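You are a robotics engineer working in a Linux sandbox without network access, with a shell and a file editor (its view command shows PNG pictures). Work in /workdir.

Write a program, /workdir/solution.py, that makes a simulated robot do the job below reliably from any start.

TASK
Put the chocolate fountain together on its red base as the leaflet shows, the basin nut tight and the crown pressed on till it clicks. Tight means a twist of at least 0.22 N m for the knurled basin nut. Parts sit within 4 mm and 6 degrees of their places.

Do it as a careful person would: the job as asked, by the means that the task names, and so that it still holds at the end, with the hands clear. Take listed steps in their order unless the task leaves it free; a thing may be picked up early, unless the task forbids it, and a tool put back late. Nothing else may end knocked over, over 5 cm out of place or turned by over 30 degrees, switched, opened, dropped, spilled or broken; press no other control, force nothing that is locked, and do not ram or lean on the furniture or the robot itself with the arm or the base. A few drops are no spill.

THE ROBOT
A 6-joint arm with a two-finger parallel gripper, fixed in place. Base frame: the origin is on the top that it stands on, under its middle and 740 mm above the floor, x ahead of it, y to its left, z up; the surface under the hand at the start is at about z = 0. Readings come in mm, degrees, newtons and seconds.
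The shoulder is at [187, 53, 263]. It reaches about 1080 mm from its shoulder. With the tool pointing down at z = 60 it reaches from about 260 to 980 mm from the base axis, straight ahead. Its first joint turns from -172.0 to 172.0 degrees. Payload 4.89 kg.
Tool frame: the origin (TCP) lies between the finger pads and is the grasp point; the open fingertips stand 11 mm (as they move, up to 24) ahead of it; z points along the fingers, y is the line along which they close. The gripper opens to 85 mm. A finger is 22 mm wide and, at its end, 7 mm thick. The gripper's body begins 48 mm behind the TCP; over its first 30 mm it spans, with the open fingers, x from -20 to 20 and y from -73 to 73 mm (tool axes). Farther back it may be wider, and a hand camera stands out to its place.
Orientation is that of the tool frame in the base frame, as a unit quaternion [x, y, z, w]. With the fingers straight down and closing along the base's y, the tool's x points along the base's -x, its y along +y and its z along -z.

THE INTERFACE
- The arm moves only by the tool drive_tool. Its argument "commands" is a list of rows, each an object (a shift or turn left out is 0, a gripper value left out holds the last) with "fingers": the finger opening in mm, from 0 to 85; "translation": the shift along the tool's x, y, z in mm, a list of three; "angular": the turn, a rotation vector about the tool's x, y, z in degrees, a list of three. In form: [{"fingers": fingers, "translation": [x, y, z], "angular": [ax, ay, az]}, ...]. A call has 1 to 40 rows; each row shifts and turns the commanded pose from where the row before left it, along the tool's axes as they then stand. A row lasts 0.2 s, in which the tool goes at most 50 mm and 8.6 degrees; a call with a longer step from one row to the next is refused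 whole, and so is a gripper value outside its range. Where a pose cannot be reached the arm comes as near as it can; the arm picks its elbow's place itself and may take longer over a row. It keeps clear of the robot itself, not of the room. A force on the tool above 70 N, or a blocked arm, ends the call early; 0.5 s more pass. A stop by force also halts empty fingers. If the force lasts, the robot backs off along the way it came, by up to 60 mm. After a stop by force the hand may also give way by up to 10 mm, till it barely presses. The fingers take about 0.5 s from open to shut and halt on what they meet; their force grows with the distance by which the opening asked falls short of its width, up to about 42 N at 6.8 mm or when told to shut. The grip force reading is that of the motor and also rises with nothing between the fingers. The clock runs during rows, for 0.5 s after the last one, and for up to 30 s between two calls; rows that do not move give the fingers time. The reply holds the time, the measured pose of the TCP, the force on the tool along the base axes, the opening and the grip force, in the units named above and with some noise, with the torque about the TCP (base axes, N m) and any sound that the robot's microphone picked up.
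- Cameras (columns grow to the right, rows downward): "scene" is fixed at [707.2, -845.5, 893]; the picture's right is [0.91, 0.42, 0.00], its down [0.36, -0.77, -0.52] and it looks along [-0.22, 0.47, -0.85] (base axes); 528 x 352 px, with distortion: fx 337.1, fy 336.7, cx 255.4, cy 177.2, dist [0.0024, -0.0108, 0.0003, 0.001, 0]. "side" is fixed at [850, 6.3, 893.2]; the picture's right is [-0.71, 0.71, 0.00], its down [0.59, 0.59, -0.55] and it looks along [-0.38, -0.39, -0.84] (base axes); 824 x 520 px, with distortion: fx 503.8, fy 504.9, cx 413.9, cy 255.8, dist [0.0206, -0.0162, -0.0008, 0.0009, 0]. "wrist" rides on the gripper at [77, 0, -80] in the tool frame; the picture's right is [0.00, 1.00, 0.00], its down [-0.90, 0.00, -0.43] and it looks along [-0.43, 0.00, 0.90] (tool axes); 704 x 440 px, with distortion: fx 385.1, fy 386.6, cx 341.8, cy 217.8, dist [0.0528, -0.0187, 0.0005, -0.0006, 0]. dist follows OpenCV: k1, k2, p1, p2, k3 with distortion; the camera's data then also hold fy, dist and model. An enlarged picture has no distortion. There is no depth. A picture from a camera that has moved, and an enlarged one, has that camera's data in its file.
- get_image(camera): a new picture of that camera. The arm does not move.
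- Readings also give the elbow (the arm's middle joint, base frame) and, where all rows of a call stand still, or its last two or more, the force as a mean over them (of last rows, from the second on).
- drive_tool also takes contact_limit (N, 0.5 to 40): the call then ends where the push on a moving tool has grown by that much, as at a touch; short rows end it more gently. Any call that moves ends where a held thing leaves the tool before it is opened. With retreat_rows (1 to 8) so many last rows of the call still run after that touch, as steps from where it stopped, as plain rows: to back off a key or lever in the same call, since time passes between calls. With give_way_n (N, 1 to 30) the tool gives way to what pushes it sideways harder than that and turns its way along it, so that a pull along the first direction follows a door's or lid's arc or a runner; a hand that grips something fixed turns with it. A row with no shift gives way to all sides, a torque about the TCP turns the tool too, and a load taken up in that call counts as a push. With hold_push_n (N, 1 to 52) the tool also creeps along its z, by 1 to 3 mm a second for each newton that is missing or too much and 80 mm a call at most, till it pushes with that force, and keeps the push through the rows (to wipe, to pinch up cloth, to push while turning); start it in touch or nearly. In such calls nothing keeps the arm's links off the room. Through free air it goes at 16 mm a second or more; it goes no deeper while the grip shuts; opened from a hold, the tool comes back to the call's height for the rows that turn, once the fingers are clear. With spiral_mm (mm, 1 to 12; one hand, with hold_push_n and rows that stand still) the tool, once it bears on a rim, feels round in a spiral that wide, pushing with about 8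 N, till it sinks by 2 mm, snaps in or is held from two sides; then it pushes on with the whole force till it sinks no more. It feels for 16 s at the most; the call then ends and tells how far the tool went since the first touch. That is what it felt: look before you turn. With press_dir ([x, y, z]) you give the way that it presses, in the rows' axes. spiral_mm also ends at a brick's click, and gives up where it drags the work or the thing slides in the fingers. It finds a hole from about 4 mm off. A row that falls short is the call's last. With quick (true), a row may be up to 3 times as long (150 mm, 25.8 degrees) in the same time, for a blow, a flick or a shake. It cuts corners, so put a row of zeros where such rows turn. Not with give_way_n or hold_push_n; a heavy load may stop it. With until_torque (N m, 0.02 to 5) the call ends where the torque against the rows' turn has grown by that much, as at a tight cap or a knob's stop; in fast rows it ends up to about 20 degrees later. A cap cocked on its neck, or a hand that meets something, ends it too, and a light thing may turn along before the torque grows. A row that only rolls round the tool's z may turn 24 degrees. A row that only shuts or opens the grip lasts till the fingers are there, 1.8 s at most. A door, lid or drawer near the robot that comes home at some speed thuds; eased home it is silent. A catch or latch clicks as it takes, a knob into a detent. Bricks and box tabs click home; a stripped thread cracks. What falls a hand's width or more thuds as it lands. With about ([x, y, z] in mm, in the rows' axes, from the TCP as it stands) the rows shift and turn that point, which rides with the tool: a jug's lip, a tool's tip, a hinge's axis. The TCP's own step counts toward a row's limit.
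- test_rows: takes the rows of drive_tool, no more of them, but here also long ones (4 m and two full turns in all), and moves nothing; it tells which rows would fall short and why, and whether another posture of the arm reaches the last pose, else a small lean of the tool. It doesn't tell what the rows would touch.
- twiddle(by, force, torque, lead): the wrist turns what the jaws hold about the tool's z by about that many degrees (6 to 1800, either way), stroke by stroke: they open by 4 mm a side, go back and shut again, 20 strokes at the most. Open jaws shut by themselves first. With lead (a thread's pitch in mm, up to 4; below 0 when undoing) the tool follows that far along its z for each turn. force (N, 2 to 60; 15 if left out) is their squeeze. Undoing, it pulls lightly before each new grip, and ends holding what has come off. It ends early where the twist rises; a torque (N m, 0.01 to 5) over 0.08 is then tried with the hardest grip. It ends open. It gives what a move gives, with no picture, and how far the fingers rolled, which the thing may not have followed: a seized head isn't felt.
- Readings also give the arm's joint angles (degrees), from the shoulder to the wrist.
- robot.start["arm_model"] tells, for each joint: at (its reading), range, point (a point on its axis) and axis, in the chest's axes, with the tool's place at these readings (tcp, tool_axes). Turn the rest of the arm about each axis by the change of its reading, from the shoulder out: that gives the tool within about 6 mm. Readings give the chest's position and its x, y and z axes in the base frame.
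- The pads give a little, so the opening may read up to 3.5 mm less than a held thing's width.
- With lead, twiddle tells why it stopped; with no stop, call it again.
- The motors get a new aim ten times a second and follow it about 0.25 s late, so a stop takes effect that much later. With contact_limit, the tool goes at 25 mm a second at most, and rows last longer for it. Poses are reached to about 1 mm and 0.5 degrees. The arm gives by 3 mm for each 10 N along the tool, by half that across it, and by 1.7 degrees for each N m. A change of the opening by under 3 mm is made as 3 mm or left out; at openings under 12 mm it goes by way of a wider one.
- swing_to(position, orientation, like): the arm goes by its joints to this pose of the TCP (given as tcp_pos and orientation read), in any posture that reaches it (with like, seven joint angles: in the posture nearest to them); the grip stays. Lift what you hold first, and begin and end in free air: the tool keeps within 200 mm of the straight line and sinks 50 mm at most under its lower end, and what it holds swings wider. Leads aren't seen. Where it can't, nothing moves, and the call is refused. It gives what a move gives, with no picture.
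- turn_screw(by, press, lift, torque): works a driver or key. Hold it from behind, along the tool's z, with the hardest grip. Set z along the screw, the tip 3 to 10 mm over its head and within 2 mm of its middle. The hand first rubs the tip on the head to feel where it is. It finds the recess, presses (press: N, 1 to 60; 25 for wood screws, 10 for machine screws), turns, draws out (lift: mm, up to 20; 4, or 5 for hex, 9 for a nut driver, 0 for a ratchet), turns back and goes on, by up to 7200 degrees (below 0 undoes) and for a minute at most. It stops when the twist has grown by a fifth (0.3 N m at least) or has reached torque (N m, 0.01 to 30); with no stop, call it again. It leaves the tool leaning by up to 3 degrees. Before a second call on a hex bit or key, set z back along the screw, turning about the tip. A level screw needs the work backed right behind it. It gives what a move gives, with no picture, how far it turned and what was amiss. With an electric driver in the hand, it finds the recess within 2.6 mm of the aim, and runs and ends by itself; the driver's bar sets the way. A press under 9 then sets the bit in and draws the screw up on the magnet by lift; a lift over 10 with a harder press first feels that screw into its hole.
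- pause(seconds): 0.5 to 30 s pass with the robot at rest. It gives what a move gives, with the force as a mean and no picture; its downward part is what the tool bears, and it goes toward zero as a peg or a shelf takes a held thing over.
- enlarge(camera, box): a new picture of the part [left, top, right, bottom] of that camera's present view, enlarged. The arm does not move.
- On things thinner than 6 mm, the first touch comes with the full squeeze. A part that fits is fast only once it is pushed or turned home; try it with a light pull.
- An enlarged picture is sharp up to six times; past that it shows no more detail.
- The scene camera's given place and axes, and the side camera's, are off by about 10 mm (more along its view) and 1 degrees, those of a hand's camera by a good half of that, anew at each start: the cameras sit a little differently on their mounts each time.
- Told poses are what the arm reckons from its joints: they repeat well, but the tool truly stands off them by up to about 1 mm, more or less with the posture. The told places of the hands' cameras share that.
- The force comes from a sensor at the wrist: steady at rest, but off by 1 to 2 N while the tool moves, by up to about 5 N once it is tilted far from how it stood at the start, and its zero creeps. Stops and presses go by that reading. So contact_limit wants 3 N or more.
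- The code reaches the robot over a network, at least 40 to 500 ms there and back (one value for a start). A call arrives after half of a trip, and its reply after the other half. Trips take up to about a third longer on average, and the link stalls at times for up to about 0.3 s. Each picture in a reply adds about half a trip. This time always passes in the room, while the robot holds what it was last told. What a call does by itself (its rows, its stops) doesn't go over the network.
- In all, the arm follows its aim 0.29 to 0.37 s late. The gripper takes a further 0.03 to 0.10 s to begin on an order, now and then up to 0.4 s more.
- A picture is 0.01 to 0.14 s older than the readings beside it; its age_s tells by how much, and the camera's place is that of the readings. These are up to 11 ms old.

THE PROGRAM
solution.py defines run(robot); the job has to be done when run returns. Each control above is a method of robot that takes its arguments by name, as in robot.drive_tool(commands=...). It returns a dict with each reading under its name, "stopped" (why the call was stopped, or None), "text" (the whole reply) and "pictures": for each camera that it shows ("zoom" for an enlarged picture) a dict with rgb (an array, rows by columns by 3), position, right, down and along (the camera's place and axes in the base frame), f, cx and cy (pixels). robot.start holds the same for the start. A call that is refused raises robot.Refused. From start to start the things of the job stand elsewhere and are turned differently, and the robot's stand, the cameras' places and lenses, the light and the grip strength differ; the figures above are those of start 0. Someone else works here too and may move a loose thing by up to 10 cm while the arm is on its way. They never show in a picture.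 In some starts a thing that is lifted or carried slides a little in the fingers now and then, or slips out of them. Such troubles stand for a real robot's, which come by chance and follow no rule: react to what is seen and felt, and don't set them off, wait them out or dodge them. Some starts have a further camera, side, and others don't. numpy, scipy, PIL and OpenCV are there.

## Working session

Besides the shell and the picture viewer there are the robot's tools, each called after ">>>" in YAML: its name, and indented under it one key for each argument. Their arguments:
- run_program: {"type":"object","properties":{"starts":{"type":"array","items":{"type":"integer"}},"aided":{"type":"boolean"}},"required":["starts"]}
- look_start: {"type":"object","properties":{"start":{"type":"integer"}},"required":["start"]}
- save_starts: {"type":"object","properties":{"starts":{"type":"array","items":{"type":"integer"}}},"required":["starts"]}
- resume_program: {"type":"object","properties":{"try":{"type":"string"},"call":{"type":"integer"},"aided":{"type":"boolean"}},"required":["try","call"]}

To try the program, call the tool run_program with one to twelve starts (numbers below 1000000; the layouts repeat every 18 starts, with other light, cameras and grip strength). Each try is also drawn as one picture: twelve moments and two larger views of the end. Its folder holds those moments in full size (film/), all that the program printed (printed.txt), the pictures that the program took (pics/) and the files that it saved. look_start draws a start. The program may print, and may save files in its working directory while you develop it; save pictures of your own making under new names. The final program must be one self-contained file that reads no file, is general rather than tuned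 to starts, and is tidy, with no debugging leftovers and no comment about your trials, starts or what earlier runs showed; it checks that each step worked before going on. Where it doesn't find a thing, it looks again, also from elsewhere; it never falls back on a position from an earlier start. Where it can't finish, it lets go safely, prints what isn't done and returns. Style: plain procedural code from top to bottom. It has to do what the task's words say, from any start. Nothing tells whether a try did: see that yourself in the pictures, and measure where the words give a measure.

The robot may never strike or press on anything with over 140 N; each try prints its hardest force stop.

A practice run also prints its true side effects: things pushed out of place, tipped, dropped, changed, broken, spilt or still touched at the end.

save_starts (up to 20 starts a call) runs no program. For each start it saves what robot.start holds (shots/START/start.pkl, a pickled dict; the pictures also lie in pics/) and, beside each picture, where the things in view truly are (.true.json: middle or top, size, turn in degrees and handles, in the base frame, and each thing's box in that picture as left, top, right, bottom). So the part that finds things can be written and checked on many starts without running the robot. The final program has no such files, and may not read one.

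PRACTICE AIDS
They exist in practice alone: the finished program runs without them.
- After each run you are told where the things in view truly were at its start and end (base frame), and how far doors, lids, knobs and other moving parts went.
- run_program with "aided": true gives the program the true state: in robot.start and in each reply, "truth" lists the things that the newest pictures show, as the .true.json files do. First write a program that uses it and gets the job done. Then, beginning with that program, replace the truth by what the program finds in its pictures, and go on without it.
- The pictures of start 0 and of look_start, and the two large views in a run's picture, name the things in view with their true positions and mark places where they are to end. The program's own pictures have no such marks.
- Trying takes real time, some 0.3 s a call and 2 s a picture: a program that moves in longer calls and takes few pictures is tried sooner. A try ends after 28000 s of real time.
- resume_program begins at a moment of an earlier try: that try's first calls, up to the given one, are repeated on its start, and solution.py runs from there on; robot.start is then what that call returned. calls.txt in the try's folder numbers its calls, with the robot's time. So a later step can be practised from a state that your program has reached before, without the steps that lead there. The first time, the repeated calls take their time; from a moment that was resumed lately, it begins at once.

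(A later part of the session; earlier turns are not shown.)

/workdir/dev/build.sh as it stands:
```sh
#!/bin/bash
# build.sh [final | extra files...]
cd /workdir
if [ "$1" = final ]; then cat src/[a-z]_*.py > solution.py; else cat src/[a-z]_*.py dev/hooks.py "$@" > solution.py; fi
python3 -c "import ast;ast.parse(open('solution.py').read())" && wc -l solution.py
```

```bash
cd /workdir; cat src/c_arm.py src/d_room.py
```

```text
# ---------------------------------------------------------------- the arm

def note(reply):
    if 'tcp_pos' in reply:
        state['tool'] = frame(reply['tcp_pos'], Rotation.from_quat(reply['orientation']).as_matrix())
        state['gap'] = reply['finger_gap']
        state['joints'] = np.array(reply['joint angles'])[state['arm']['used']]
    state['heard'] += str(reply.get('heard') or '')
    return reply


def arm_of(start):
    model = start['arm_model']
    used = np.flatnonzero(norm(model['axis'], axis=1))
    chest = frame(start['chest position'], np.array(start['chest axes']).T)
    return {'used': used, 'at': np.array(model['at'])[used], 'range': np.array(model['range'])[used],
            'points': apply(chest, model['point'])[used], 'axes': unit(np.array(model['axis'])[used] @ chest[:3, :3].T),
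            'tool': chest @ frame(model['tcp'], Rotation.from_matrix(np.array(model['tool_axes']).T).as_matrix())}


def forward(joints):
    """The tool's pose, and a point and the axis of each joint, at these joint angles."""
    arm, moved, points, axes = state['arm'], np.eye(4), [], []
    for point, axis, angle in zip(arm['points'], arm['axes'], np.radians(joints - arm['at'])):
        points.append(apply(moved, point))
        axes.append(moved[:3, :3] @ axis)
        step = np.eye(4)
        step[:3, :3] = cv2.Rodrigues(axis * angle)[0]
        step[:3, 3] = point - step[:3, :3] @ point
        moved = moved @ step
    return moved @ arm['tool'], np.array(points), np.array(axes)


def joints_for(pose):
    """The joint angles for a tool pose with the elbow up, or None where it is out of easy reach."""
    limits = state['arm']['range']
    swing = bearing(pose[:3, 3] - state['arm']['points'][0]) - 12
    joints = np.array([swing, 25, 95, 120, 90, wrap(swing - bearing(pose[:3, 1]) + 90)])
    for _ in range(25):
        tool, points, axes = forward(joints)
        miss = np.r_[pose[:3, 3] - tool[:3, 3], 300 * cv2.Rodrigues(pose[:3, :3] @ tool[:3, :3].T)[0].ravel()]
        if norm(miss) < 0.5:
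            joints[5] = wrap(joints[5])
            within = (joints > limits[:, 0] + 8).all() and (joints < limits[:, 1] - 8).all()
            return joints if within and joints[2] > 18 and 40 < joints[4] < 140 else None
        slopes = np.vstack([np.cross(axes, tool[:3, 3] - points).T, 300 * axes.T])
        change = np.degrees(np.linalg.solve(slopes.T @ slopes + 25 * np.eye(6), slopes.T @ miss))
        joints = joints + change * min(1, 25 / abs(change).max())
    return None


def downward(yaw, pitch=0, roll=0):
    """The tool's axes with the fingers down. Pitch swings the camera over the fingertips."""
    return turn([0, 0, yaw]) @ np.diag([-1., 1., -1.]) @ turn([0, pitch, 0]) @ turn([roll, 0, 0])


def rows_between(start, end, step):
    spin = Rotation.from_matrix(start[:3, :3].T @ end[:3, :3]).as_rotvec(degrees=True)
    shift = end[:3, 3] - start[:3, 3]
    count = int(max(norm(shift) / step, norm(spin) / 8)) + 1
    return [{'translation': (shift / count @ start[:3, :3] @ turn(spin * i / count)).tolist(),
             'angular': (spin / count).tolist()} for i in range(count)]


def drive(rows, **options):
    for first in range(0, len(rows), 40):
        reply = note(state['robot'].drive_tool(commands=rows[first:first + 40], **options))
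        if reply['stopped']:
            break
    return reply


def move(*poses, step=40, **options):
    """Go straight from pose to pose. Tells whether the tool got to the last one."""
    way = [state['tool'], *poses]
    rows = [row for start, end in zip(way, way[1:]) for row in rows_between(start, end, step)]
    reply = drive(rows if options else rows + [{}], **options)
    return not reply['stopped'] and norm(state['tool'][:3, 3] - poses[-1][:3, 3]) < 4


def set_fingers(opening):
    drive([{'fingers': float(opening)}, {}, {}])


# ---------------------------------------------------------------- room to move

def obstacles(skip=(), wary=False):
    """Points on the things around. When wary, also on the room round them, as they may have been moved."""
    points = [leaflet_points() if 'leaflet' in where else np.full((1, 3), 1e4)]
    for name in OUTLINE:
        if name in where and name not in skip:
            hull, foot = hull_of(name, where[name]), where[name][:3, 3] * [1, 1, 0]
            points += [hull] + [foot + ring(r, hull[:, 2].max(), 12)[0] for r in (45, 90, radius_of(name) + 90) * wary]
    return np.vstack(points)


def hand_boxes(gap):
    """Middles and half sizes of the boxes round the hand's half with y > 0: two for the finger, then the body."""
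    side, tip = gap / 2, finger_reach(gap)
    return np.array([[0, side + 4, tip - 12, 11, 4, 12], [0, side + 10, tip - 44, 14, 10, 22],
                     [0, 0, -63, 20, side + 31, 15], [0, 0, -120, 43, 43, 45],
                     [-45, 0, -88, 22, 22, 22], [68, 0, -92, 27, 16, 16]])


def hand_bottoms(pose, gap):
    """The height of the lowest corner of each of the hand's boxes."""
    boxes, up = hand_boxes(gap), pose[2, :3]
    return pose[2, 3] + boxes[:, :3] @ [up[0], -abs(up[1]), up[2]] - boxes[:, 3:] @ abs(up)


def distance_to_hand(pose, gap, points):
    local = apply(inv(pose), points)
    local[:, 1] = abs(local[:, 1])
    return min(norm(np.maximum(abs(local - box[:3]) - box[3:], 0), axis=1).min() for box in hand_boxes(gap))


def distance_to_rod(points, start, end):
    along = np.clip((points - start) @ (end - start) / max(norm(end - start) ** 2, 1), 0, 1)
    return norm(points - start - along[:, None] * (end - start), axis=1).min()


def room(pose, gap, points):
    """The least distance from the hand, the arm and what it holds to anything else; -1000 if out of reach."""
    joints = joints_for(pose)
    if joints is None:
        return -1000
    _, (hub, shoulder, elbow, forearm_end, wrist, _), axes = forward(joints)
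    upper_end = elbow + axes[1] * (axes[1] @ (shoulder - elbow))
    neck = apply(pose, [0, 0, apply(inv(pose), wrist)[2]])
    chain = [shoulder, upper_end, elbow, forearm_end, wrist, neck, apply(pose, [0, 0, -120])]
    gaps = [distance_to_rod(points, a, b) - radius for a, b, radius in zip(chain, chain[1:], (55, 55, 45, 45, 45, 42))]
    gaps += [min(forearm_end[2], wrist[2], neck[2]) - 60 - TRAY_RIM, hand_bottoms(pose, gap)[2:].min() - TRAY_RIM]
    hand = apply(pose, [[0, 0, 0], [80, 0, -90], [0, 0, -120], [0, 0, -240]])
    trunk = [hub * [1, 1, 0], hub, shoulder, upper_end]
    gaps += [distance_to_rod(hand, a, b) - 110 for a, b in zip(trunk, trunk[1:])]
    gaps.append(distance_to_hand(pose, gap, points))
    if state['held']:
        radius, middle = radius_of(state['held']), middle_of(state['held'])
        local = apply(inv(pose @ state['grip']), points) - middle
        beyond = np.c_[np.hypot(local[:, 0], local[:, 1]) - radius, abs(local[:, 2]) - middle[2]]
        gaps.append(norm(np.maximum(beyond, 0), axis=1).min())
    return min(gaps)


def roomiest(options, points):
    """The option with the most room for the least handicap and turning, or None if none has any room."""
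    best, best_score = None, -np.inf
    for option in sorted(options, key=lambda option: option.handicap):
        if AMPLE_ROOM - option.handicap < best_score:
            break
        least = min(AMPLE_ROOM, *(room(pose, option.gap, points) for pose in option.poses))
        if least > 0:
            score = least - option.handicap - 0.03 * abs(joints_for(option.poses[0]) - state['joints']).max()
            if score > best_score:
                best, best_score = option, score
    return best


def highest_over(pose, height):
    """The pose raised to a height, or as near to it as the arm reaches."""
    for rise in np.arange(height - pose[2, 3], 0, -20):
        if joints_for(raised(pose, rise + 10)) is not None:
            return raised(pose, rise)
    return pose


def crossing(start, end):
    """Poses on the straight line between two, turning as the joints would."""
    first, last = (state['joints'] if joints is None else joints for joints in map(joints_for, (start, end)))
    shift = end[:3, 3] - start[:3, 3]
    count = 1 + int(max(abs(last - first).max() / 30, norm(shift) / 60))
    return [frame(start[:3, 3] + share * shift, forward(first + share * (last - first))[0][:3, :3])
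            for share in np.arange(1, count) / count] + [end]


def travel(goal):
    """Go up, across and down to a pose, high enough to clear everything. Tells whether the tool got there."""
    points, best, least_cost = obstacles([state['held']], wary=True), None, np.inf
    for height in range(180, 481, 30):
        start = highest_over(state['tool'], height)
        way = [start] + crossing(start, highest_over(goal, height))
        lacking = sum(max(0, AMPLE_ROOM - room(pose, state['gap'], points)) ** 2 for pose in way)
        if lacking + height / 3 < least_cost:
            best, least_cost = way, lacking + height / 3
        if lacking < 10:
            break
    return move(*best, goal, step=30 if state['held'] else 45)


def go_and_face(target, distance, yaws=range(0, 360, 30), pitches=(10, -10, 30)):
    """Bring the hand's camera to a free place from which it looks at a point. Tells whether it is there."""
    eye = apply(state['mount'], [0, 0, distance])
    option = roomiest([Option([frame(target - downward(yaw, pitch) @ eye, downward(yaw, pitch))], 85, 3 * rank)
                       for rank, pitch in enumerate(pitches) for yaw in yaws], obstacles([state['held']]))
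    return option is not None and travel(option.poses[0])


def yaws_from_here(*swings):
    return bearing(state['tool'][:3, 1]) - 90 + np.array(swings)
```

```bash
cd /workdir; cat src/e_find.py
```

```text
# ---------------------------------------------------------------- finding things

def look(points=None):
    """A wrist picture, enlarged round the points if any are given."""
    size = state['wide']['size']
    middle, half = size / 2, size / 2
    if points is not None:
        pixels = project(dict(state['wide'], told=state['tool'] @ state['mount']), points)
        half = size / 2 * np.clip(((np.ptp(pixels, axis=0) + 16) / size).max(), 0.17, 1)
        middle = np.clip((pixels.min(0) + pixels.max(0)) / 2, half, size - half)
    reply = note(state['robot'].enlarge(camera='wrist', box=np.r_[middle - half, middle + half].tolist()))
    view = view_of(reply['pictures']['zoom'], True)
    state['tool'] = view['told'] @ inv(state['mount'])
    return view


def fixed_views():
    """Undistorted pictures of the cameras in the room."""
    return [view_of(state['robot'].enlarge(camera=camera, box=box)['pictures']['zoom'], False)
            for camera, box in state['cameras'].items()]


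def others_than(name):
    poses = dict(where)
    if state['held']:
        poses[state['held']] = state['tool'] @ state['grip']
    return [(other, pose) for other, pose in poses.items() if other in OUTLINE and other != name]


def closer_look(name, pose, slack, guesses=None):
    """The best pose for a part near a guess in an enlarged picture, and its quality."""
    hull = hull_of(name, pose)
    view = look(np.vstack([hull + shift for shift in ring(slack[0], 0, 4)[0]]))
    return refine(view, name, pose, slack, others_than(name), guesses)


def measure(name, pose, slack, guesses=None, enough=LIKELY):
    """The pose of a part that should be near a guess, or None if it is not there."""
    found, quality = closer_look(name, pose, slack, guesses)
    return found if quality > enough else None


def best_first(results, enough):
    return [pose for pose, quality in sorted(results, key=lambda result: -result[1]) if quality > enough]


def found_at(name, pose):
    """Note where a part is. The nut looks alike from both ends, so it is taken to have turned the least."""
    if name == 'nut' and name in where and pose[:3, 2] @ where[name][:3, 2] < 0:
        pose = end_for_end(name, pose)
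    where[name] = pose


def find_standing(wide, name):
    """Look for a part that stands on the table in a wide picture. Tells whether it was found."""
    tried = [refine(wide, name, pose, (4, 2, 0), others_than(name)) for pose, _ in upright_candidates(wide, name, 0)]
    for pose in best_first(tried, 0.5)[:2]:
        pose = measure(name, pose, (3, 3, 0.5), enough=SURE)
        if pose is not None:
            found_at(name, pose)
            state['places'].setdefault(name, pose[:3, 3])
            return True
    return False


def find_fallen(wide, name):
    """Look for a part that lies any way up in a wide picture, and make sure of it from another side."""
    for pose in best_first([closer_look(name, pose, (4, 4, 6)) for pose, _ in fallen_candidates(wide, name)], LIKELY):
        if go_and_face(apply(pose, middle_of(name)), 260, yaws_from_here(-90, -60, 60, 90)):
            pose = measure(name, pose, (6, 6, 8), enough=SURE)
            if pose is not None:
                found_at(name, pose)
                return True
    return False


def places_to_search(names):
    yield from [where[name][:3, 3] * [1, 1, 0] for name in names if name in where]
    for view in fixed_views()[:1]:
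        yield from tray_places(view)
    yield from apply(where['base'], ring(280, 0, 8)[0])
    yield where['base'][:3, 3]


def search(names):
    """Look for parts from above, and see anew where their neighbours are. Tells whether all were found."""
    missing = list(names)
    for place in places_to_search(names):
        if go_and_face(place, 420):
            wide = look()
            for name in sorted(ORDER, key=radius_of, reverse=True):
                nearby = name in where and name not in fitted and apart(where[name], frame(place)) < 170
                if (nearby or name in missing) and find_standing(wide, name) and name in missing:
                    missing.remove(name)
            if not missing or len(names) == 1 and find_fallen(wide, names[0]):
                return True
    return False


def calibrate(pose, views):
    """Solve for the camera's error on its mount and for the base's place, from views all round the base."""
    points, directions = edges_of('base', 120)

    def adopt(x):
        state['correction'] = frame(x[:3], turn(x[3:6]))
        return frame([x[6], x[7], 0]) @ pose

    def misses(x):
        base = adopt(x)
        return np.concatenate([((project(view, apply(base, seen)) - pixels) * normals).sum(1) * 3 / reach
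                               for view, seen, pixels, normals, reach in matches] + [x[:6] / [5, 5, 5, 0.5, 0.5, 0.5]])

    x, matches = np.zeros(8), []
    for reach_mm in (None, 1.5, 0.8, 0.5):
        base, matches = adopt(x), []
        for view in views:
            near = base if reach_mm else refine(view, 'base', base, (20, 10, 0))[0]
            seen = in_sight(view, 'base', near, points, [])
            reach = max(2, (reach_mm or 1.5) * pixels_per_mm(view, 'base', near))
            found, pixels, normals = nearest_edges(view, near, points[seen], directions[seen], reach)
            matches.append((view, points[seen][found], pixels[found], normals[found], reach))
        result = least_squares(misses, x, loss='cauchy' if reach_mm else 'soft_l1')
        x = result.x
    return adopt(x), np.mean(abs(result.fun) < 1.2)


def calibrate_on_base():
    """Go round the base and calibrate the hand's camera on it. Tells whether all views agree."""
    nearer = base_candidates(look()) if go_and_face(where['base'][:3, 3], 420) else []
    if not nearer:
        return False
    base = where['base'] = nearer[0][0]
    middle, views = apply(base, [0, 0, 60]), []
    for swing, distance in ((-90, 240), (0, 300), (90, 240), (0, 200)):
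        if go_and_face(middle, distance, bearing(middle) + swing + np.array([-15, -35, 5]), (0, 15)):
            views.append(look(apply(base, ring(80, 60, 12)[0])))
    if len(views) < 3:
        return False
    where['base'], quality = calibrate(base, views)
    return quality > 0.7


def find_base():
    """Find the base and the leaflet with the cameras in the room, then the base with the hand's camera."""
    views = fixed_views()
    for pose in best_first([candidate for view in views for candidate in base_candidates(view)], 0):
        where['base'], state['correction'] = pose, np.eye(4)
        where['leaflet'] = max((leaflet_in(view) for view in views), key=lambda result: result[1])[0]
        if calibrate_on_base():
            return True
    return False


def on_axis(height, yaw=0):
    """An upright pose on the fountain's axis."""
    return raised(where['base'], height) @ frame(rotation=turn([0, 0, yaw]))


def place_fountain(point):
    for name in fitted:
        where[name] = frame([point[0], point[1], SEAT[name]], where['base'][:3, :3])


def follow_fountain(slack=6):
    """Measure the fountain's axis on its uppermost guiding part. Tells whether it was there."""
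    guide = [name for name in fitted if name in ('base', 'basin', 'nut', 'tower')][-1]
    seen = measure(guide, where[guide], (slack, 1.5, 0.2))
    if seen is not None:
        place_fountain(apply(seen, [0, 0, RINGS[guide][0][1]]))
    return seen is not None


def find_fountain():
    """Look for the fountain from above and from all round its last place. Tells whether it was found."""
    last, guide = where['base'][:3, 3], [name for name in fitted if name in ('base', 'basin', *TIERS)][-1]
    for shift in [np.zeros(3), *ring(120, 0, 4)[0]]:
        if go_and_face(last + shift + 60 * UP, 400):
            wide = look()
            for pose, _ in base_candidates(wide) if guide == 'base' else upright_candidates(wide, guide, SEAT[guide]):
                place_fountain(pose[:3, 3])
                seen = measure(guide, where[guide], (25, 1.5, 0))
                place_fountain(last if seen is None else seen[:3, 3])
                if seen is not None:
                    return True
    return False


def follow_peg():
    """Measure how the square drive peg on the base is turned. Tells whether it shows."""
    corners = 3.9 * np.array([[1, 1], [-1, 1], [-1, -1], [1, -1]])
    sides = stacked([line((*a, 94.7), (*b, 94.7), 8) for a, b in zip(corners, np.roll(corners, 1, 0))])
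    view = look(apply(where['base'], ring(12, 92, 8)[0]))
    x, y, yaw = np.mgrid[-1.5:1.6:0.15, -1.5:1.6:0.15, 0:90:1].reshape(3, -1)
    poses = frame(where['base'][:3, 3] + np.c_[x, y, 0 * x], turn(yaw[:, None] * UP))
    scores = match(view, *sides, poses, 1, 1.5)
    if scores.max() > 0.4:
        where['base'] = frame(where['base'][:3, 3], poses[scores.argmax(), :3, :3])
    return scores.max() > 0.4


def see_on_fountain(name, slant=1):
    """Measure a part that sits at any height on the fountain's axis. Tells whether it was there."""
    heights = np.arange(SEAT[name] - 1, max(fountain_top(), SEAT[name] + 2), 0.5)
    yaw = bearing((inv(where['base']) @ where[name])[:3, 0])
    seen = measure(name, on_axis(max(where[name][2, 3], SEAT[name]), yaw), (1.3 + slant / 5, 1.5, slant),
                   np.array([on_axis(z, yaw) for z in heights]))
    if seen is not None:
        where[name] = seen
    return seen is not None


def find_on_fountain(name):
    """Look for a part on the fountain's axis from aside, and from other sides if it doesn't show."""
    target = on_axis(SEAT[name] + RINGS[name][0][1] / 2)[:3, 3]
    for swings in (range(0, 360, 30), (60, 90, 120), (60, 90, 120)):
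        if go_and_face(target, 260, yaws_from_here(*swings), (-12, 0)):
            if see_on_fountain(name) or see_on_fountain(name, slant=12):
                return True
    return False


def locate(name):
    """Find out where a part is now, on the fountain or anywhere else."""
    if name in where and apart(where[name], where['base']) < 90 and find_fountain() and find_on_fountain(name):
        return True
    return search([name])
```

```bash
cd /workdir; cat src/f_job.py
```

```text
# ---------------------------------------------------------------- handling the parts

def backed_off(tool):
    """The tool drawn back so far that its open fingers are clear of a part."""
    return tool @ frame([0, 0, -55])


def levelled(pose):
    """The pose set exactly upright if it is nearly so."""
    return frame(pose[:3, 3], turn([0, 0, bearing(pose[:3, 0])])) if tilt(pose) < 2.5 else pose


def held_pose():
    return state['tool'] @ state['grip']


def grasps_of(name, part):
    """The ways to grip a standing part so that it can be put on the fountain."""
    width, height, leans = GRIP[name]
    for lean, yaw in product(leans, range(0, 360, 15)):
        sine, cosine = np.sin(np.radians(lean)), np.cos(np.radians(lean))
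        if name == 'basin':
            grasp = frame(83.5 * np.sign(lean) * heading(yaw + 90) + height * UP, downward(yaw, 0, lean))
            yield Option([backed_off(part @ grasp), part @ grasp], width + 12, 0)
        else:
            tcp = 12 * sine * heading(yaw) + (height + finger_reach(width) * cosine + 11 * sine) * UP
            grasp = frame(tcp, downward(yaw, lean))
            yield Option([backed_off(part @ grasp), part @ grasp], width + SPARE_OPENING, lean / 2)


def holds_of(name, part):
    """The ways to grip a fallen part. Those with which it can be stood up straightest have the least handicap."""
    hull, floor = hull_of(name, part, 4), min(lowest(name, part), TRAY_FLOOR)
    for hold, yaw, swivel, depth in product(HOLDS[name], range(0, 360, 15), range(0, 360, 10), (12, 7, 3)):
        width, radius, height, slope = hold
        axes = downward(yaw, 0, slope) @ turn([0, swivel, 0])
        tcp = radius * heading(yaw - 90) + height * UP + (depth - finger_reach(width)) * axes[:, 2]
        grasp = part @ frame(tcp, axes)
        lean, gap = angle_between(grasp[:3, 2], -UP), width + SPARE_OPENING
        if lean < 72 and hand_bottoms(grasp, width).min() > floor + 1 and distance_to_hand(grasp, gap, hull) > 1:
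            slant_left = max(0, angle_between(axes[:, 2], -UP) - 45 - height / 3)
            yield Option([backed_off(grasp), grasp], gap, slant_left + lean / 10 - depth)


def fingers_empty():
    return state['gap'] < (state['opening'] - SPARE_OPENING) / 2 or state['gap'] < 0.4


def release():
    """Note that the part is out of the hand, and open the fingers."""
    name, state['held'] = state['held'], None
    where[name] = held_pose()
    set_fingers(state['opening'])


def sits_well():
    """Measure how the part sits in the fingers now. Tells whether that is about as it was gripped."""
    name = state['held']
    drive([{}])
    if fingers_empty():
        release()
        where[name] = raised(where[name], TRAY_FLOOR - lowest(name, where[name]))
        return False
    seen = measure(name, held_pose(), (2, 3, 2))
    if seen is None:
        by_its_wall = state['gap'] < 10
        slides = np.random.default_rng(1).uniform(-1, 1, (30000, 6)) * [10, 0, 14, 15 * by_its_wall, 25, 0]
        seen = measure(name, held_pose(), (3, 3, 3), nudged(state['tool'], slides) @ state['grip'])
    if seen is None:
        return False
    state['grip'] = inv(state['tool']) @ seen
    slide = state['grip'] @ inv(state['first grip'])
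    return norm(slide[:3, 3]) < 12 and angle_between(state['grip'][:3, 2], state['first grip'][:3, 2]) < 10


def take(name):
    """Grip a part where it was last seen and lift it. Tells whether it sits well in the hand."""
    part, touched = levelled(where[name]), False
    ways = grasps_of if tilt(part) < STANDING else holds_of
    option = roomiest(ways(name, part), np.vstack([obstacles([name]), *state['snags']]))
    if option is None:
        return False
    grasp, state['opening'] = inv(part) @ option.poses[1], option.gap
    set_fingers(option.gap)
    if not travel(option.poses[0]):
        return False
    for slack, tolerance in ((8, 0), (4, 1.2), (4, 2), (4, 3)):
        seen = measure(name, where[name], (slack, 4, 2))
        if seen is None:
            break
        where[name] = seen
        part = frame(seen[:3, 3], turn(np.degrees(np.cross(part[:3, 2], levelled(seen)[:3, 2]))) @ part[:3, :3])
        miss = norm((part @ grasp - state['tool'])[:3, 3])
        if miss < tolerance + 2 * touched:
            state['held'], state['heard'] = name, ''
            state['grip'] = state['first grip'] = inv(state['tool']) @ seen
            set_fingers(0)
            over_fountain = fountain_top() + 10 - lowest(name, seen) if apart(seen, where['base']) < 30 else 0
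            move(raised(state['tool'], max(35, over_fountain)), step=8)
            return sits_well()
        if touched:
            tips = np.array([[0, 1, 0], [0, -1, 0]]) * (option.gap / 2 + 4) + [0, 0, finger_reach(option.gap)]
            state['snags'].append(apply(state['tool'], tips))
            break
        if miss > 15:
            move(backed_off(part @ grasp))
        touched = not move(part @ grasp, step=5, contact_limit=7)
    move(backed_off(state['tool']), step=15)
    return False


def let_go():
    release()
    move(backed_off(state['tool']), step=15)


def set_down():
    """Stand the held part on a free place, as upright as the hand can, and let go of it."""
    name, axis, options = state['held'], state['grip'][:3, 2], []
    spots = [(spot, 10 * (other != name)) for other, spot in state['places'].items()
             if other != 'auger' and radius_of(other) >= radius_of(name)]
    lean, hinge = angle_between(axis, -UP), unit(np.cross(axis, -UP) + [1e-6, 0, 0])
    for slant, yaw in product(np.arange(0, lean + 1, 8), range(0, 360, 20)):
        tool = frame(rotation=downward(yaw) @ turn((lean - slant) * hinge))
        bottom = min(lowest(name, tool @ state['grip']), hand_bottoms(tool, state['opening'])[0])
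        for spot, handicap in spots:
            down = frame((spot - apply(tool @ state['grip'], middle_of(name))) * [1, 1, 0] + (spot[2] - bottom) * UP)
            options.append(Option([raised(down @ tool, 30), down @ tool], state['opening'], handicap + 3 * slant))
    option = roomiest(options, obstacles([name]))
    if option is not None:
        travel(option.poses[0])
    if not fingers_empty():
        move(raised(state['tool'], -lowest(name, held_pose()) - 2), step=3, contact_limit=6)
    let_go()


# ---------------------------------------------------------------- building the fountain

def line_up(name, twist):
    """Bring the held part just over the fountain's axis. Tells whether it is there."""
    top, options = fountain_top(), []
    for yaw in range(twist, twist + 360, 90 if name == 'auger' else 15):
        hover, seat = (on_axis(z, yaw) @ inv(state['grip']) for z in (top + 5, SEAT[name]))
        aside = unit((on_axis(0) - hover @ state['mount'])[:3, 3] * [1, 1, 0]) * (0 if name in TIERS else 30)
        options.append(Option([frame(aside + 20 * UP) @ hover, hover, seat], state['gap'], 0))
    option = roomiest(options, obstacles([name, *fitted]))
    if option is None:
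        return False
    wanted = bearing((option.poses[1] @ state['grip'])[:3, 0])
    if not (travel(option.poses[0]) and sits_well()):
        return False
    if not follow_fountain() or name == 'auger' and not follow_peg():
        find_fountain()
        return False
    yaw = wanted - bearing(where['base'][:3, 0])
    goal = on_axis(top + 5, twist + 90 * round((yaw - twist) / 90) if name == 'auger' else yaw)
    for share in (1, 0.7, 0.5, 0.5):
        hover = frame((1 - share) * (held_pose() - goal)[:3, 3]) @ goal @ inv(state['grip'])
        if joints_for(hover) is None or not (move(hover, step=8) and sits_well()):
            return False
        miss = inv(goal) @ held_pose()
        if norm(miss[:2, 3]) < 0.9 and tilt(miss) < 1 and abs(bearing(miss[:3, 0])) < 2.5:
            return True
    return False


def above_rest(name):
    return held_pose()[2, 3] - REST.get(name, SEAT[name])


def press(newtons, **options):
    drive([{}] * 5, hold_push_n=newtons, press_dir=(-UP @ state['tool'][:3, :3]).tolist(), **options)


def slide_on(name):
    """Lower the held part, giving way sideways, and feel for the way if it catches. Tells whether it rests."""
    for attempt in range(4):
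        if attempt == 2:
            press(6, spiral_mm=2)
        met_nothing = move(raised(state['tool'], -above_rest(name) - 7), step=2.5, contact_limit=7, give_way_n=1.5)
        if met_nothing or fingers_empty():
            break
        if above_rest(name) < (4 if attempt else 1.2):
            return True
    move(raised(state['tool'], fountain_top() + 10 - held_pose()[2, 3]), step=5)
    if met_nothing and name == 'nut':
        state['grip'] = end_for_end(name, state['grip'])  # only an upside-down nut slides past its thread
    return False


def put_on(name):
    """Carry the held part to the fountain and let it down on it. Tells whether it rests there."""
    for twist in (0, 0, 5, -5, 10, -10):
        if line_up(name, twist) and slide_on(name):
            return True
        if not (state['held'] and sits_well()):
            break
    return False


def takes_twist():
    """Grip the nut and turn on by degrees. Tells whether the wrist feels it to be tight."""
    idle, twists = drive([{}] * 2)['ft_torque'][2], []
    set_fingers(0)
    while len(twists) < 22 and sum(twist > NUT_TORQUE - 0.03 for twist in twists) < 2:
        twists.append(drive([{'angular': [0, 0, 2]}, {}, {}])['ft_torque'][2] - idle)
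    set_fingers(GRIP['nut'][0] + SPARE_OPENING)
    return sum(twist > NUT_TORQUE - 0.03 for twist in twists) == 2


def over_nut():
    return frame(where['nut'][:3, 3] + 26 * UP, downward(bearing(where['nut'][:3, 3]) + 30))


def screw_nut():
    """Run the nut down its thread, centring the hand anew every two turns. Tells whether it is tight."""
    set_fingers(GRIP['nut'][0] + SPARE_OPENING)
    stalled = tight = False
    if not travel(backed_off(over_nut())):
        return False
    for _ in range(9):
        if not see_on_fountain('nut'):
            break
        place_fountain(where['nut'][:3, 3])
        move(*crossing(state['tool'], over_nut()), step=8)
        tight = stalled and takes_twist()
        if tight:
            break
        reply = note(state['robot'].twiddle(by=720, force=20, torque=NUT_TORQUE, lead=NUT_PITCH))
        where['nut'] = raised(where['nut'], -reply.get('fingers rolled', 0) / 360 * NUT_PITCH)
        stalled = bool(reply['stopped'])
    move(backed_off(state['tool']), step=15)
    return tight


def snap_crown():
    """Press on the crown's rim with both fingertips. Tells whether it has clicked."""
    gap, rim = 43, 2 * middle_of('crown')[2]
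    poses = [frame(on_axis(SEAT['crown'] + rim + finger_reach(gap))[:3, 3], downward(yaw)) for yaw in range(0, 360, 15)]
    option = roomiest([Option([raised(pose, 20), pose], gap, 0) for pose in poses], obstacles(['crown', *fitted]))
    set_fingers(gap)
    if option is None or not (travel(option.poses[0]) and see_on_fountain('crown')):
        return False
    touch = frame(where['crown'][:3, 3] + (rim + finger_reach(gap)) * UP, state['tool'][:3, :3])
    move(raised(touch, 6), step=5)
    move(raised(touch, -3), step=2, contact_limit=4)
    for newtons in (14, 22, 32):
        if 'snap' not in state['heard']:
            press(newtons)
    move(backed_off(state['tool']), step=15)
    return 'snap' in state['heard']


def sits_on_axis(name, highest):
    """Whether a part was last seen upright on the fountain's axis, between its seat and a height."""
    pose = where[name]
    return SEAT[name] - 2.5 < pose[2, 3] < highest + 2.5 and tilt(pose) < 3 and apart(pose, where['base']) < 3.5


def bring(name):
    """Fetch a part and leave it resting on the fountain. A fallen one is only stood up. Tells whether it rests."""
    standing = tilt(where[name]) < STANDING
    rests = take(name) and standing and put_on(name)
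    if rests:
        let_go()
    elif state['held']:
        set_down()
    return rests


def fit_part(name):
    """Find a part, put it on the fountain, make it fast and check it, starting over where a step fails."""
    for _ in range(12):
        if not locate(name):
            return False
        if sits_on_axis(name, REST.get(name, SEAT[name])) or bring(name):
            fast = screw_nut() if name == 'nut' else snap_crown() if name == 'crown' else True
            if fast and find_on_fountain(name) and sits_on_axis(name, SEAT[name]):
                return True
    return False


def assemble():
    move(highest_over(state['tool'], 350))
    if not (find_base() or find_base()):
        return
    fitted.append('base')
    search(ORDER)
    for name in ORDER:
        if not fit_part(name):
            return
        fitted.append(name)
        place_fountain(where['base'][:3, 3])
        state['snags'].clear()


def run(robot):
    where.clear()
    fitted.clear()
    cameras = {camera: [0, 0, *picture['rgb'].shape[1::-1]]
               for camera, picture in robot.start['pictures'].items() if camera != 'wrist'}
    state.update(robot=robot, arm=arm_of(robot.start), cameras=cameras, correction=np.eye(4),
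                 held=None, heard='', places={}, snags=[])
    note(robot.pause(seconds=0.5))
    state['wide'] = view_of(robot.get_image(camera='wrist')['pictures']['wrist'], True)
    state['mount'] = inv(state['tool']) @ state['wide']['told']
    try:
        assemble()
    except robot.Refused as refusal:
        print('A move was refused:', refusal)
    if state['held']:
        set_down()
    move(highest_over(state['tool'], 360))
    undone = [name for name in ORDER if name not in fitted]
    print('Not done: ' + ', '.join(undone) if undone else 'The fountain is assembled.')
```

```bash
cd /workdir; cat dev/hooks.py; echo ------; cat dev/sab.py; echo -----; cat dev/summ.py; echo ----; cat dev/mkres.py
```

```text
# ======== development hooks ========
import pickle, time, sys, traceback
np.set_printoptions(suppress=True, precision=1, linewidth=200)
DEV = {'n': 0, 't': 0, 'truth': {}, 'depth': 0, 'calls': 0}
def _show(T): return f'{np.round(T[:3,3],1)} ax {np.round(np.degrees(T[:2,2]),1)} yaw {bearing(T[:3,0]):.0f}'
def _log(*a):
    with open("log.txt", "a") as f: print(f"{DEV['t']:6.1f}" + " " * DEV["depth"], *a, file=f)
_KNOWN = ('arm_model','mean force','stopped','text','time_s','tcp_pos','orientation','contact_force','ft_torque','finger_gap','finger_force','joint angles','elbow','chest position','chest axes','truth','pictures',"joints allow a turn about the tool's z of")
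_note = note
def note(r):
    _note(r); DEV['t'] = r.get('time_s', DEV['t'])
    if 'tcp_pos' in r: DEV['r'] = r
    ex = {k: v for k, v in r.items() if k not in _KNOWN and not k.startswith('stopped in') and 'times; it has' not in k}
    if ex or r.get('stopped'): _log('>>', (r.get('stopped') or '')[:110], ex, r.get('tcp_pos'), 'F', r.get('contact_force'), 'gap', r.get('finger_gap'))
    for t in r.get('truth', []): DEV['truth'][t['name']] = dict(t, when=DEV['t'])
    return r
def _truth(name):
    ts = [t for k, t in DEV['truth'].items() if name.split()[0] in k and 'tray' not in k and (name != 'basin' or 'nut' not in k)]
    return f"| true {ts[0]['centre'][:2]} z {ts[0]['foot_top_z']} tilt {ts[0]['tilt']} yaw {ts[0]['yaw']}" + ('' if ts[0]['when'] == DEV['t'] else ' (old)') if ts else ''
_look = look
def look(points=None):
    v = _look(points); DEV['n'] += 1; v['n'] = DEV['n']; v['close'] = points is not None
    pickle.dump(dict({k: x for k, x in v.items() if k not in ('image', 'rgb')}, jpg=cv2.imencode('.jpg', v['rgb'][:, :, ::-1], [1, 96])[1], correction=state['correction'], mount=state['mount'], where=dict(where), fitted=list(fitted), places=dict(state['places']), held=state['held'], grip=state.get('grip')), open(f'v{DEV["n"]:03d}.pkl', 'wb'))
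    return v
_refine = refine
def refine(view, name, pose, spread, others=(), guesses=None):
    T, q = _refine(view, name, pose, spread, others, guesses)
    if view.get('close'):
        _log(f"v{view['n']} {name} q {q:.2f} {_show(T)} d {np.round(T[:3,3]-pose[:3,3],1)}", _truth(name))
        pickle.dump(dict(name=name, pose=pose, spread=spread, others=others, found=T, q=q, guesses=None if guesses is None else guesses.astype(np.float32)[:3000]), open(f'm{view["n"]:03d}.pkl', 'wb'))
    return T, q
def _traced(fn):
    def w(*a, **k):
        _log(fn.__name__, *[x for x in a if isinstance(x, (str, int, float)) or isinstance(x, list) and all(isinstance(y, str) for y in x)]); DEV['depth'] += 1; t = time.time()
        try: r = fn(*a, **k)
        finally: DEV['depth'] -= 1
        _log('=', fn.__name__, r if isinstance(r, (bool, np.bool_, list, float, int)) or r is None else '')
        return r
    return w
for _n in ('find_base', 'search', 'take', 'line_up', 'slide_on', 'find_on_fountain', 'screw_nut', 'takes_twist', 'snap_crown', 'fit_part', 'find_fountain', 'follow_peg', 'set_down', 'find_fallen'):
    globals()[_n] = _traced(globals()[_n])
_calibrate = calibrate
def calibrate(pose, views):
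    b, q = _calibrate(pose, views); c = state['correction']
    _log('cal', np.round(c[:3, 3], 2), np.round(Rotation.from_matrix(c[:3, :3]).as_rotvec(degrees=True), 2), 'q', round(q, 2), _show(b), 'mount', state['mount'][:3, 3], 'leaflet', _show(where['leaflet']), _truth('base'))
    return b, q
_travel = travel
def travel(goal):
    r = _travel(goal); _log('travel', r, np.round(goal[:3, 3]), 'room', round(room(goal, state['gap'], obstacles([state['held']]))), 'j', np.round(state['joints']), 'gap', state['gap'])
    return r
_find_standing = find_standing
def find_standing(wide, name):
    old = where.get(name); r = _find_standing(wide, name)
    if old is not None and (not r or apart(old, where[name]) > 4): _log('MOVED' if r else 'UNSEEN', name, round(apart(old, where[name])))
    return r
------
# ---- sabotage: shifted beliefs and dropped parts
SAB = {'shift': 0.0, 'drop': 0.0, 'rng': None, 'armed': None, 'dropped': set(), 'shifted': set(), 'only': None}
def _rng():
    if SAB['rng'] is None: SAB['rng'] = np.random.default_rng(int(abs(where['base'][0, 3] * 1000)) + SAB.get('seed', 0))
    return SAB['rng']
_put_on = put_on
def put_on(name):
    r = _rng()
    if name not in SAB['shifted'] and r.random() < SAB['shift']:
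        SAB['shifted'].add(name); d = heading(r.uniform(0, 360)) * r.uniform(15, 100)
        where['base'] = frame(where['base'][:3, 3], turn([0, 0, r.uniform(0, 360)])); place_fountain(where['base'][:3, 3] + d); _log('SABOTAGE shift', d)
    if name not in SAB['dropped'] and r.random() < SAB['drop'] and (SAB['only'] is None or name in SAB['only']):
        SAB['dropped'].add(name); SAB['armed'] = r.uniform(*SAB.get('when', (0.1, 1)))
    return _put_on(name)
_drive = drive
def drive(rows, **options):
    if SAB['armed'] is not None and state['held'] and len(rows) > 6:
        k = max(1, int(SAB['armed'] * len(rows))); SAB['armed'] = None
        rows = [dict(row) for row in rows[:k + 2]]; rows[max(0, k - 1)]['fingers'] = min(85., state['opening'] + 6)
        _drive(rows, **options); _log('SABOTAGE drop', state['held'], state['tool'][:3, 3])
        return dict(_drive([{'fingers': 0.}, {}, {}]), stopped='dropped')
    return _drive(rows, **options)
-----
import sys,glob,re,os,numpy as np
for r in sys.argv[1:]:
  for d in sorted(glob.glob(f'/workdir/runs/{int(r):03d}_*')):
    f=d+'/log.txt' if os.path.exists(d+'/log.txt') else d+'/printed.txt'
    if not os.path.exists(f): continue
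    L=open(f).read().splitlines(); print('=====',os.path.basename(d),open(d+'/printed.txt').read().strip().splitlines()[-1:]); ctx=[]; qs={}; hov=0
    for l in L:
        m=re.match(r'\s*[\d.]+\s+(=?) ?(\w+|>>)',l)
        if not m: continue
        w=m.group(2)
        if w in ('search','take','line_up','slide_on','find_on_fountain','screw_nut','find_base','find_fountain','snap_crown','set_down','find_fallen'):
            if m.group(1): ctx and ctx.pop()
            else: ctx.append(w)
        v=re.search(r'v\d+ ([a-z ]+) q ([\d.]+) .* ax \[(.*?)\].* d \[(.*?)\]',l); bad=False
        if v:
            q=float(v.group(2)); dd=np.array(v.group(4).split(),float); ax=np.array(v.group(3).split(),float)
            if ctx and ctx[-1] in('search','find_base','find_fountain'): bad=.58<q<.72 and ctx[-1]=='search'
            elif ctx and ctx[-1]=='find_fallen': bad=q>.6
            elif ctx and ctx[-1]=='find_on_fountain': bad=.5<q<.75
            elif not ctx: bad=q<.68
            else: bad=q<.68 or (abs(dd).max()>2.8 and not(v.group(1)=='auger' and ctx[-1:]==['take'] and abs(dd[:2]).max()<2.8)) or abs(ax).max()>4 and 'tilt 0' in l; qs[v.group(1)]=min(qs.get(v.group(1),1),q)
        if '=' in m.group(1) and ('False' in l ) or 'travel False' in l or w in ('find_fountain','set_down','find_fallen','MOVED','UNSEEN','SABOTAGE'): bad=True
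        if '>>' in l and not re.search('force on the tool changed|fingers rolled|\'snap\'',l): bad=True
        t=re.search(r'room (-?\d+)',l)
        if t and int(t.group(1))<15: bad=True
        if 'SABOTAGE shift' in l or 'UNSEEN' in l or w=='find_fountain' and 'False' not in l or '= set_down' in l or 'travel False' in l and 'gap 0.0' in l or '= line_up False' in l or "'thud'" in l or 'it sank and' in l or w=='find_fallen' and not m.group(1): bad=False
        if bad: print(re.sub(r' +',' ',(ctx[-1][:7] if ctx else '-')+' '+l.strip()).replace('; the commanded pose is now the measured o','')[:170])
    print('   minq',{k[:5]:v for k,v in qs.items()})
----
# mkres.py rundir viewnumber layout
import pickle,sys
d=pickle.load(open(f'/workdir/runs/{sys.argv[1]}/v{int(sys.argv[2]):03d}.pkl','rb')); s=pickle.load(open(f'/workdir/shots/{int(sys.argv[1].split("start")[1])%18}/start.pkl','rb'))
open('/workdir/dev/res0.py','w').write(f'''
def _resume(robot):
    st={ {k:s[k] for k in ('arm_model','chest position','chest axes')}!r}
    state.update(robot=robot, arm=arm_of(st), correction=np.array({d['correction'].tolist()}), mount=np.array({d['mount'].tolist()}), held=None, heard='', snags=[], places={ {k:v.tolist() for k,v in d['places'].items()}!r})
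    state['places'] = {{k: np.array(v) for k, v in state['places'].items()}}; fitted[:] = {d['fitted']!r}
    state['cameras'] = {{'scene': [0, 0, {s['pictures']['scene']['rgb'].shape[1]}, {s['pictures']['scene']['rgb'].shape[0]}]}}
    where.update({{k: np.array(v) for k, v in { {k:v.tolist() for k,v in d['where'].items()}!r}.items()}})
    note(robot.pause(seconds=0.5)); state['wide'] = view_of(robot.get_image(camera='wrist')['pictures']['wrist'], True)
def run(robot):
    _resume(robot); state['opening'] = 60
    for name in ORDER[len(fitted) - 1:][:{int(sys.argv[3]) if len(sys.argv)>3 else 9}]:
        if not fit_part(name): print('failed', name); break
        fitted.append(name); place_fountain(where['base'][:3, 3]); state['snags'].clear()
    print(fitted)
''')
```

View /workdir/start0/pics/000_scene.png

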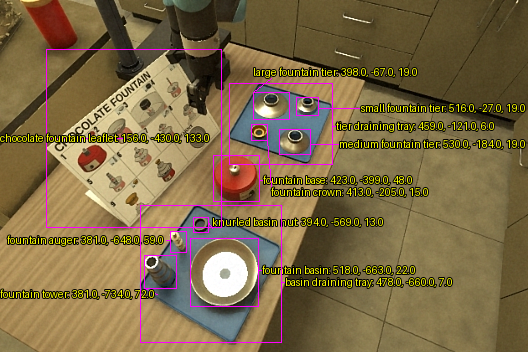

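```bash
cd /workdir; echo "SAB.update(drop=1, only=('nut','tower','crown','large tier'), when=(0.25,0.8))" > /tmp/s1.py; dev/build.sh dev/sab.py /tmp/s1.py; awk 'length>120' src/*.py
```

```text
1396 solution.py
```

>>> run_program:
  starts: [23,24,25]
  aided: true

```text
start 23: the program ran to its end; ended at 592 s after 282 calls; force stops 0; side effects: cf tower on the floor; picture: runs/023_start23/film.png
truly, at the start (base frame, mm): fountain base middle [395.0, -439.0, 48.0], turned 160.0 degrees; fountain basin middle [467.0, -743.0, 22.0], turned 80.0 degrees; fountain auger middle [332.0, -713.0, 59.0], turned 80.0 degrees; fountain tower middle [323.0, -798.0, 72.0], turned 80.0 degrees; large fountain tier middle [360.0, -94.0, 19.0], turned 85.0 degrees; medium fountain tier middle [480.0, -224.0, 19.0], turned 85.0 degrees; small fountain tier middle [506.0, -91.0, 19.0], turned 85.0 degrees; knurled basin nut middle [354.0, -636.0, 13.0], turned 80.0 degrees; fountain crown middle [353.0, -202.0, 15.0], turned -100.0 degrees; chocolate fountain leaflet middle [110.0, -508.0, 133.0], turned 92.0 degrees; basin draining tray middle [428.0, -736.0, 7.0], turned 80.0 degrees; tier draining tray middle [415.0, -154.0, 6.0], turned 85.0 degrees
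truly, at the end (base frame, mm): fountain base middle [394.0, -437.0, 48.0], turned 159.0 degrees; fountain basin middle [394.0, -437.0, 78.0], turned 64.0 degrees; fountain auger middle [394.0, -437.0, 137.0], turned 69.0 degrees; fountain tower middle [161.0, -1047.0, -671.0], turned -133.0 degrees; large fountain tier middle [360.0, -94.0, 19.0], turned 85.0 degrees; medium fountain tier middle [480.0, -224.0, 19.0], turned 85.0 degrees; small fountain tier middle [506.0, -91.0, 19.0], turned 85.0 degrees; knurled basin nut middle [394.0, -437.0, 72.0], turned 105.0 degrees; fountain crown middle [353.0, -202.0, 15.0], turned -100.0 degrees; chocolate fountain leaflet middle [110.0, -508.0, 133.0], turned 92.0 degrees; tier draining tray middle [415.0, -154.0, 6.0], turned 85.0 degrees
Not done: tower, large tier, medium tier, small tier, crown

start 24: the program ran to its end; ended at 902 s after 459 calls; force stops 0; side effects: none; picture: runs/023_start24/film.png
truly, at the start (base frame, mm): fountain base middle [463.0, -416.0, 48.0], turned 80.0 degrees; fountain basin middle [511.0, -689.0, 22.0], turned 98.0 degrees; fountain auger middle [374.0, -702.0, 59.0], turned 98.0 degrees; fountain tower middle [391.0, -786.0, 72.0], turned 98.0 degrees; large fountain tier middle [434.0, -62.0, 19.0], turned 93.0 degrees; medium fountain tier middle [570.0, -174.0, 19.0], turned 93.0 degrees; small fountain tier middle [578.0, -39.0, 19.0], turned 93.0 degrees; knurled basin nut middle [371.0, -622.0, 13.0], turned 98.0 degrees; fountain crown middle [398.0, -223.0, 15.0], turned 146.0 degrees; chocolate fountain leaflet middle [157.0, -376.0, 133.0], turned 94.0 degrees
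truly, at the end (base frame, mm): fountain base middle [463.0, -413.0, 48.0], turned 79.0 degrees; fountain basin middle [462.0, -414.0, 78.0], turned 78.0 degrees; fountain auger middle [463.0, -413.0, 137.0], turned 79.0 degrees; fountain tower middle [463.0, -413.0, 132.0], turned 92.0 degrees; large fountain tier middle [463.0, -413.0, 110.0], turned -168.0 degrees; medium fountain tier middle [463.0, -413.0, 142.0], turned 48.0 degrees; small fountain tier middle [463.0, -413.0, 172.0], turned 34.0 degrees; knurled basin nut middle [463.0, -413.0, 72.0], turned 121.0 degrees; fountain crown middle [463.0, -413.0, 202.0], turned 138.0 degrees
The fountain is assembled.

start 25: the program ran to its end; ended at 947 s after 551 calls; force stops 0; side effects: none; picture: runs/023_start25/film.png
truly, at the start (base frame, mm): fountain base middle [428.0, -447.0, 48.0], turned -143.0 degrees; fountain basin middle [508.0, -705.0, 22.0], turned 93.0 degrees; fountain auger middle [370.0, -706.0, 59.0], turned 93.0 degrees; fountain tower middle [380.0, -791.0, 72.0], turned 93.0 degrees; large fountain tier middle [437.0, -122.0, 19.0], turned 84.0 degrees; medium fountain tier middle [553.0, -256.0, 19.0], turned 84.0 degrees; small fountain tier middle [583.0, -124.0, 19.0], turned 84.0 degrees; knurled basin nut middle [374.0, -626.0, 13.0], turned 93.0 degrees; fountain crown middle [391.0, -272.0, 15.0], turned 94.0 degrees; chocolate fountain leaflet middle [166.0, -403.0, 133.0], turned 94.0 degrees; basin draining tray middle [468.0, -707.0, 7.0], turned 93.0 degrees; tier draining tray middle [490.0, -184.0, 6.0], turned 84.0 degrees
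truly, at the end (base frame, mm): fountain base middle [427.0, -445.0, 48.0], turned -143.0 degrees; fountain basin middle [427.0, -445.0, 78.0], turned 78.0 degrees; fountain auger middle [427.0, -445.0, 137.0], turned 127.0 degrees; fountain tower middle [332.0, -505.0, 23.0], turned 61.0 degrees; large fountain tier middle [437.0, -122.0, 19.0], turned 84.0 degrees; medium fountain tier middle [553.0, -256.0, 19.0], turned 84.0 degrees; small fountain tier middle [583.0, -124.0, 19.0], turned 84.0 degrees; knurled basin nut middle [427.0, -445.0, 72.0], turned 101.0 degrees; fountain crown middle [391.0, -272.0, 15.0], turned 94.0 degrees; chocolate fountain leaflet middle [166.0, -403.0, 133.0], turned 94.0 degrees; basin draining tray middle [468.0, -707.0, 7.0], turned 93.0 degrees
Not done: tower, large tier, medium tier, small tier, crown
```

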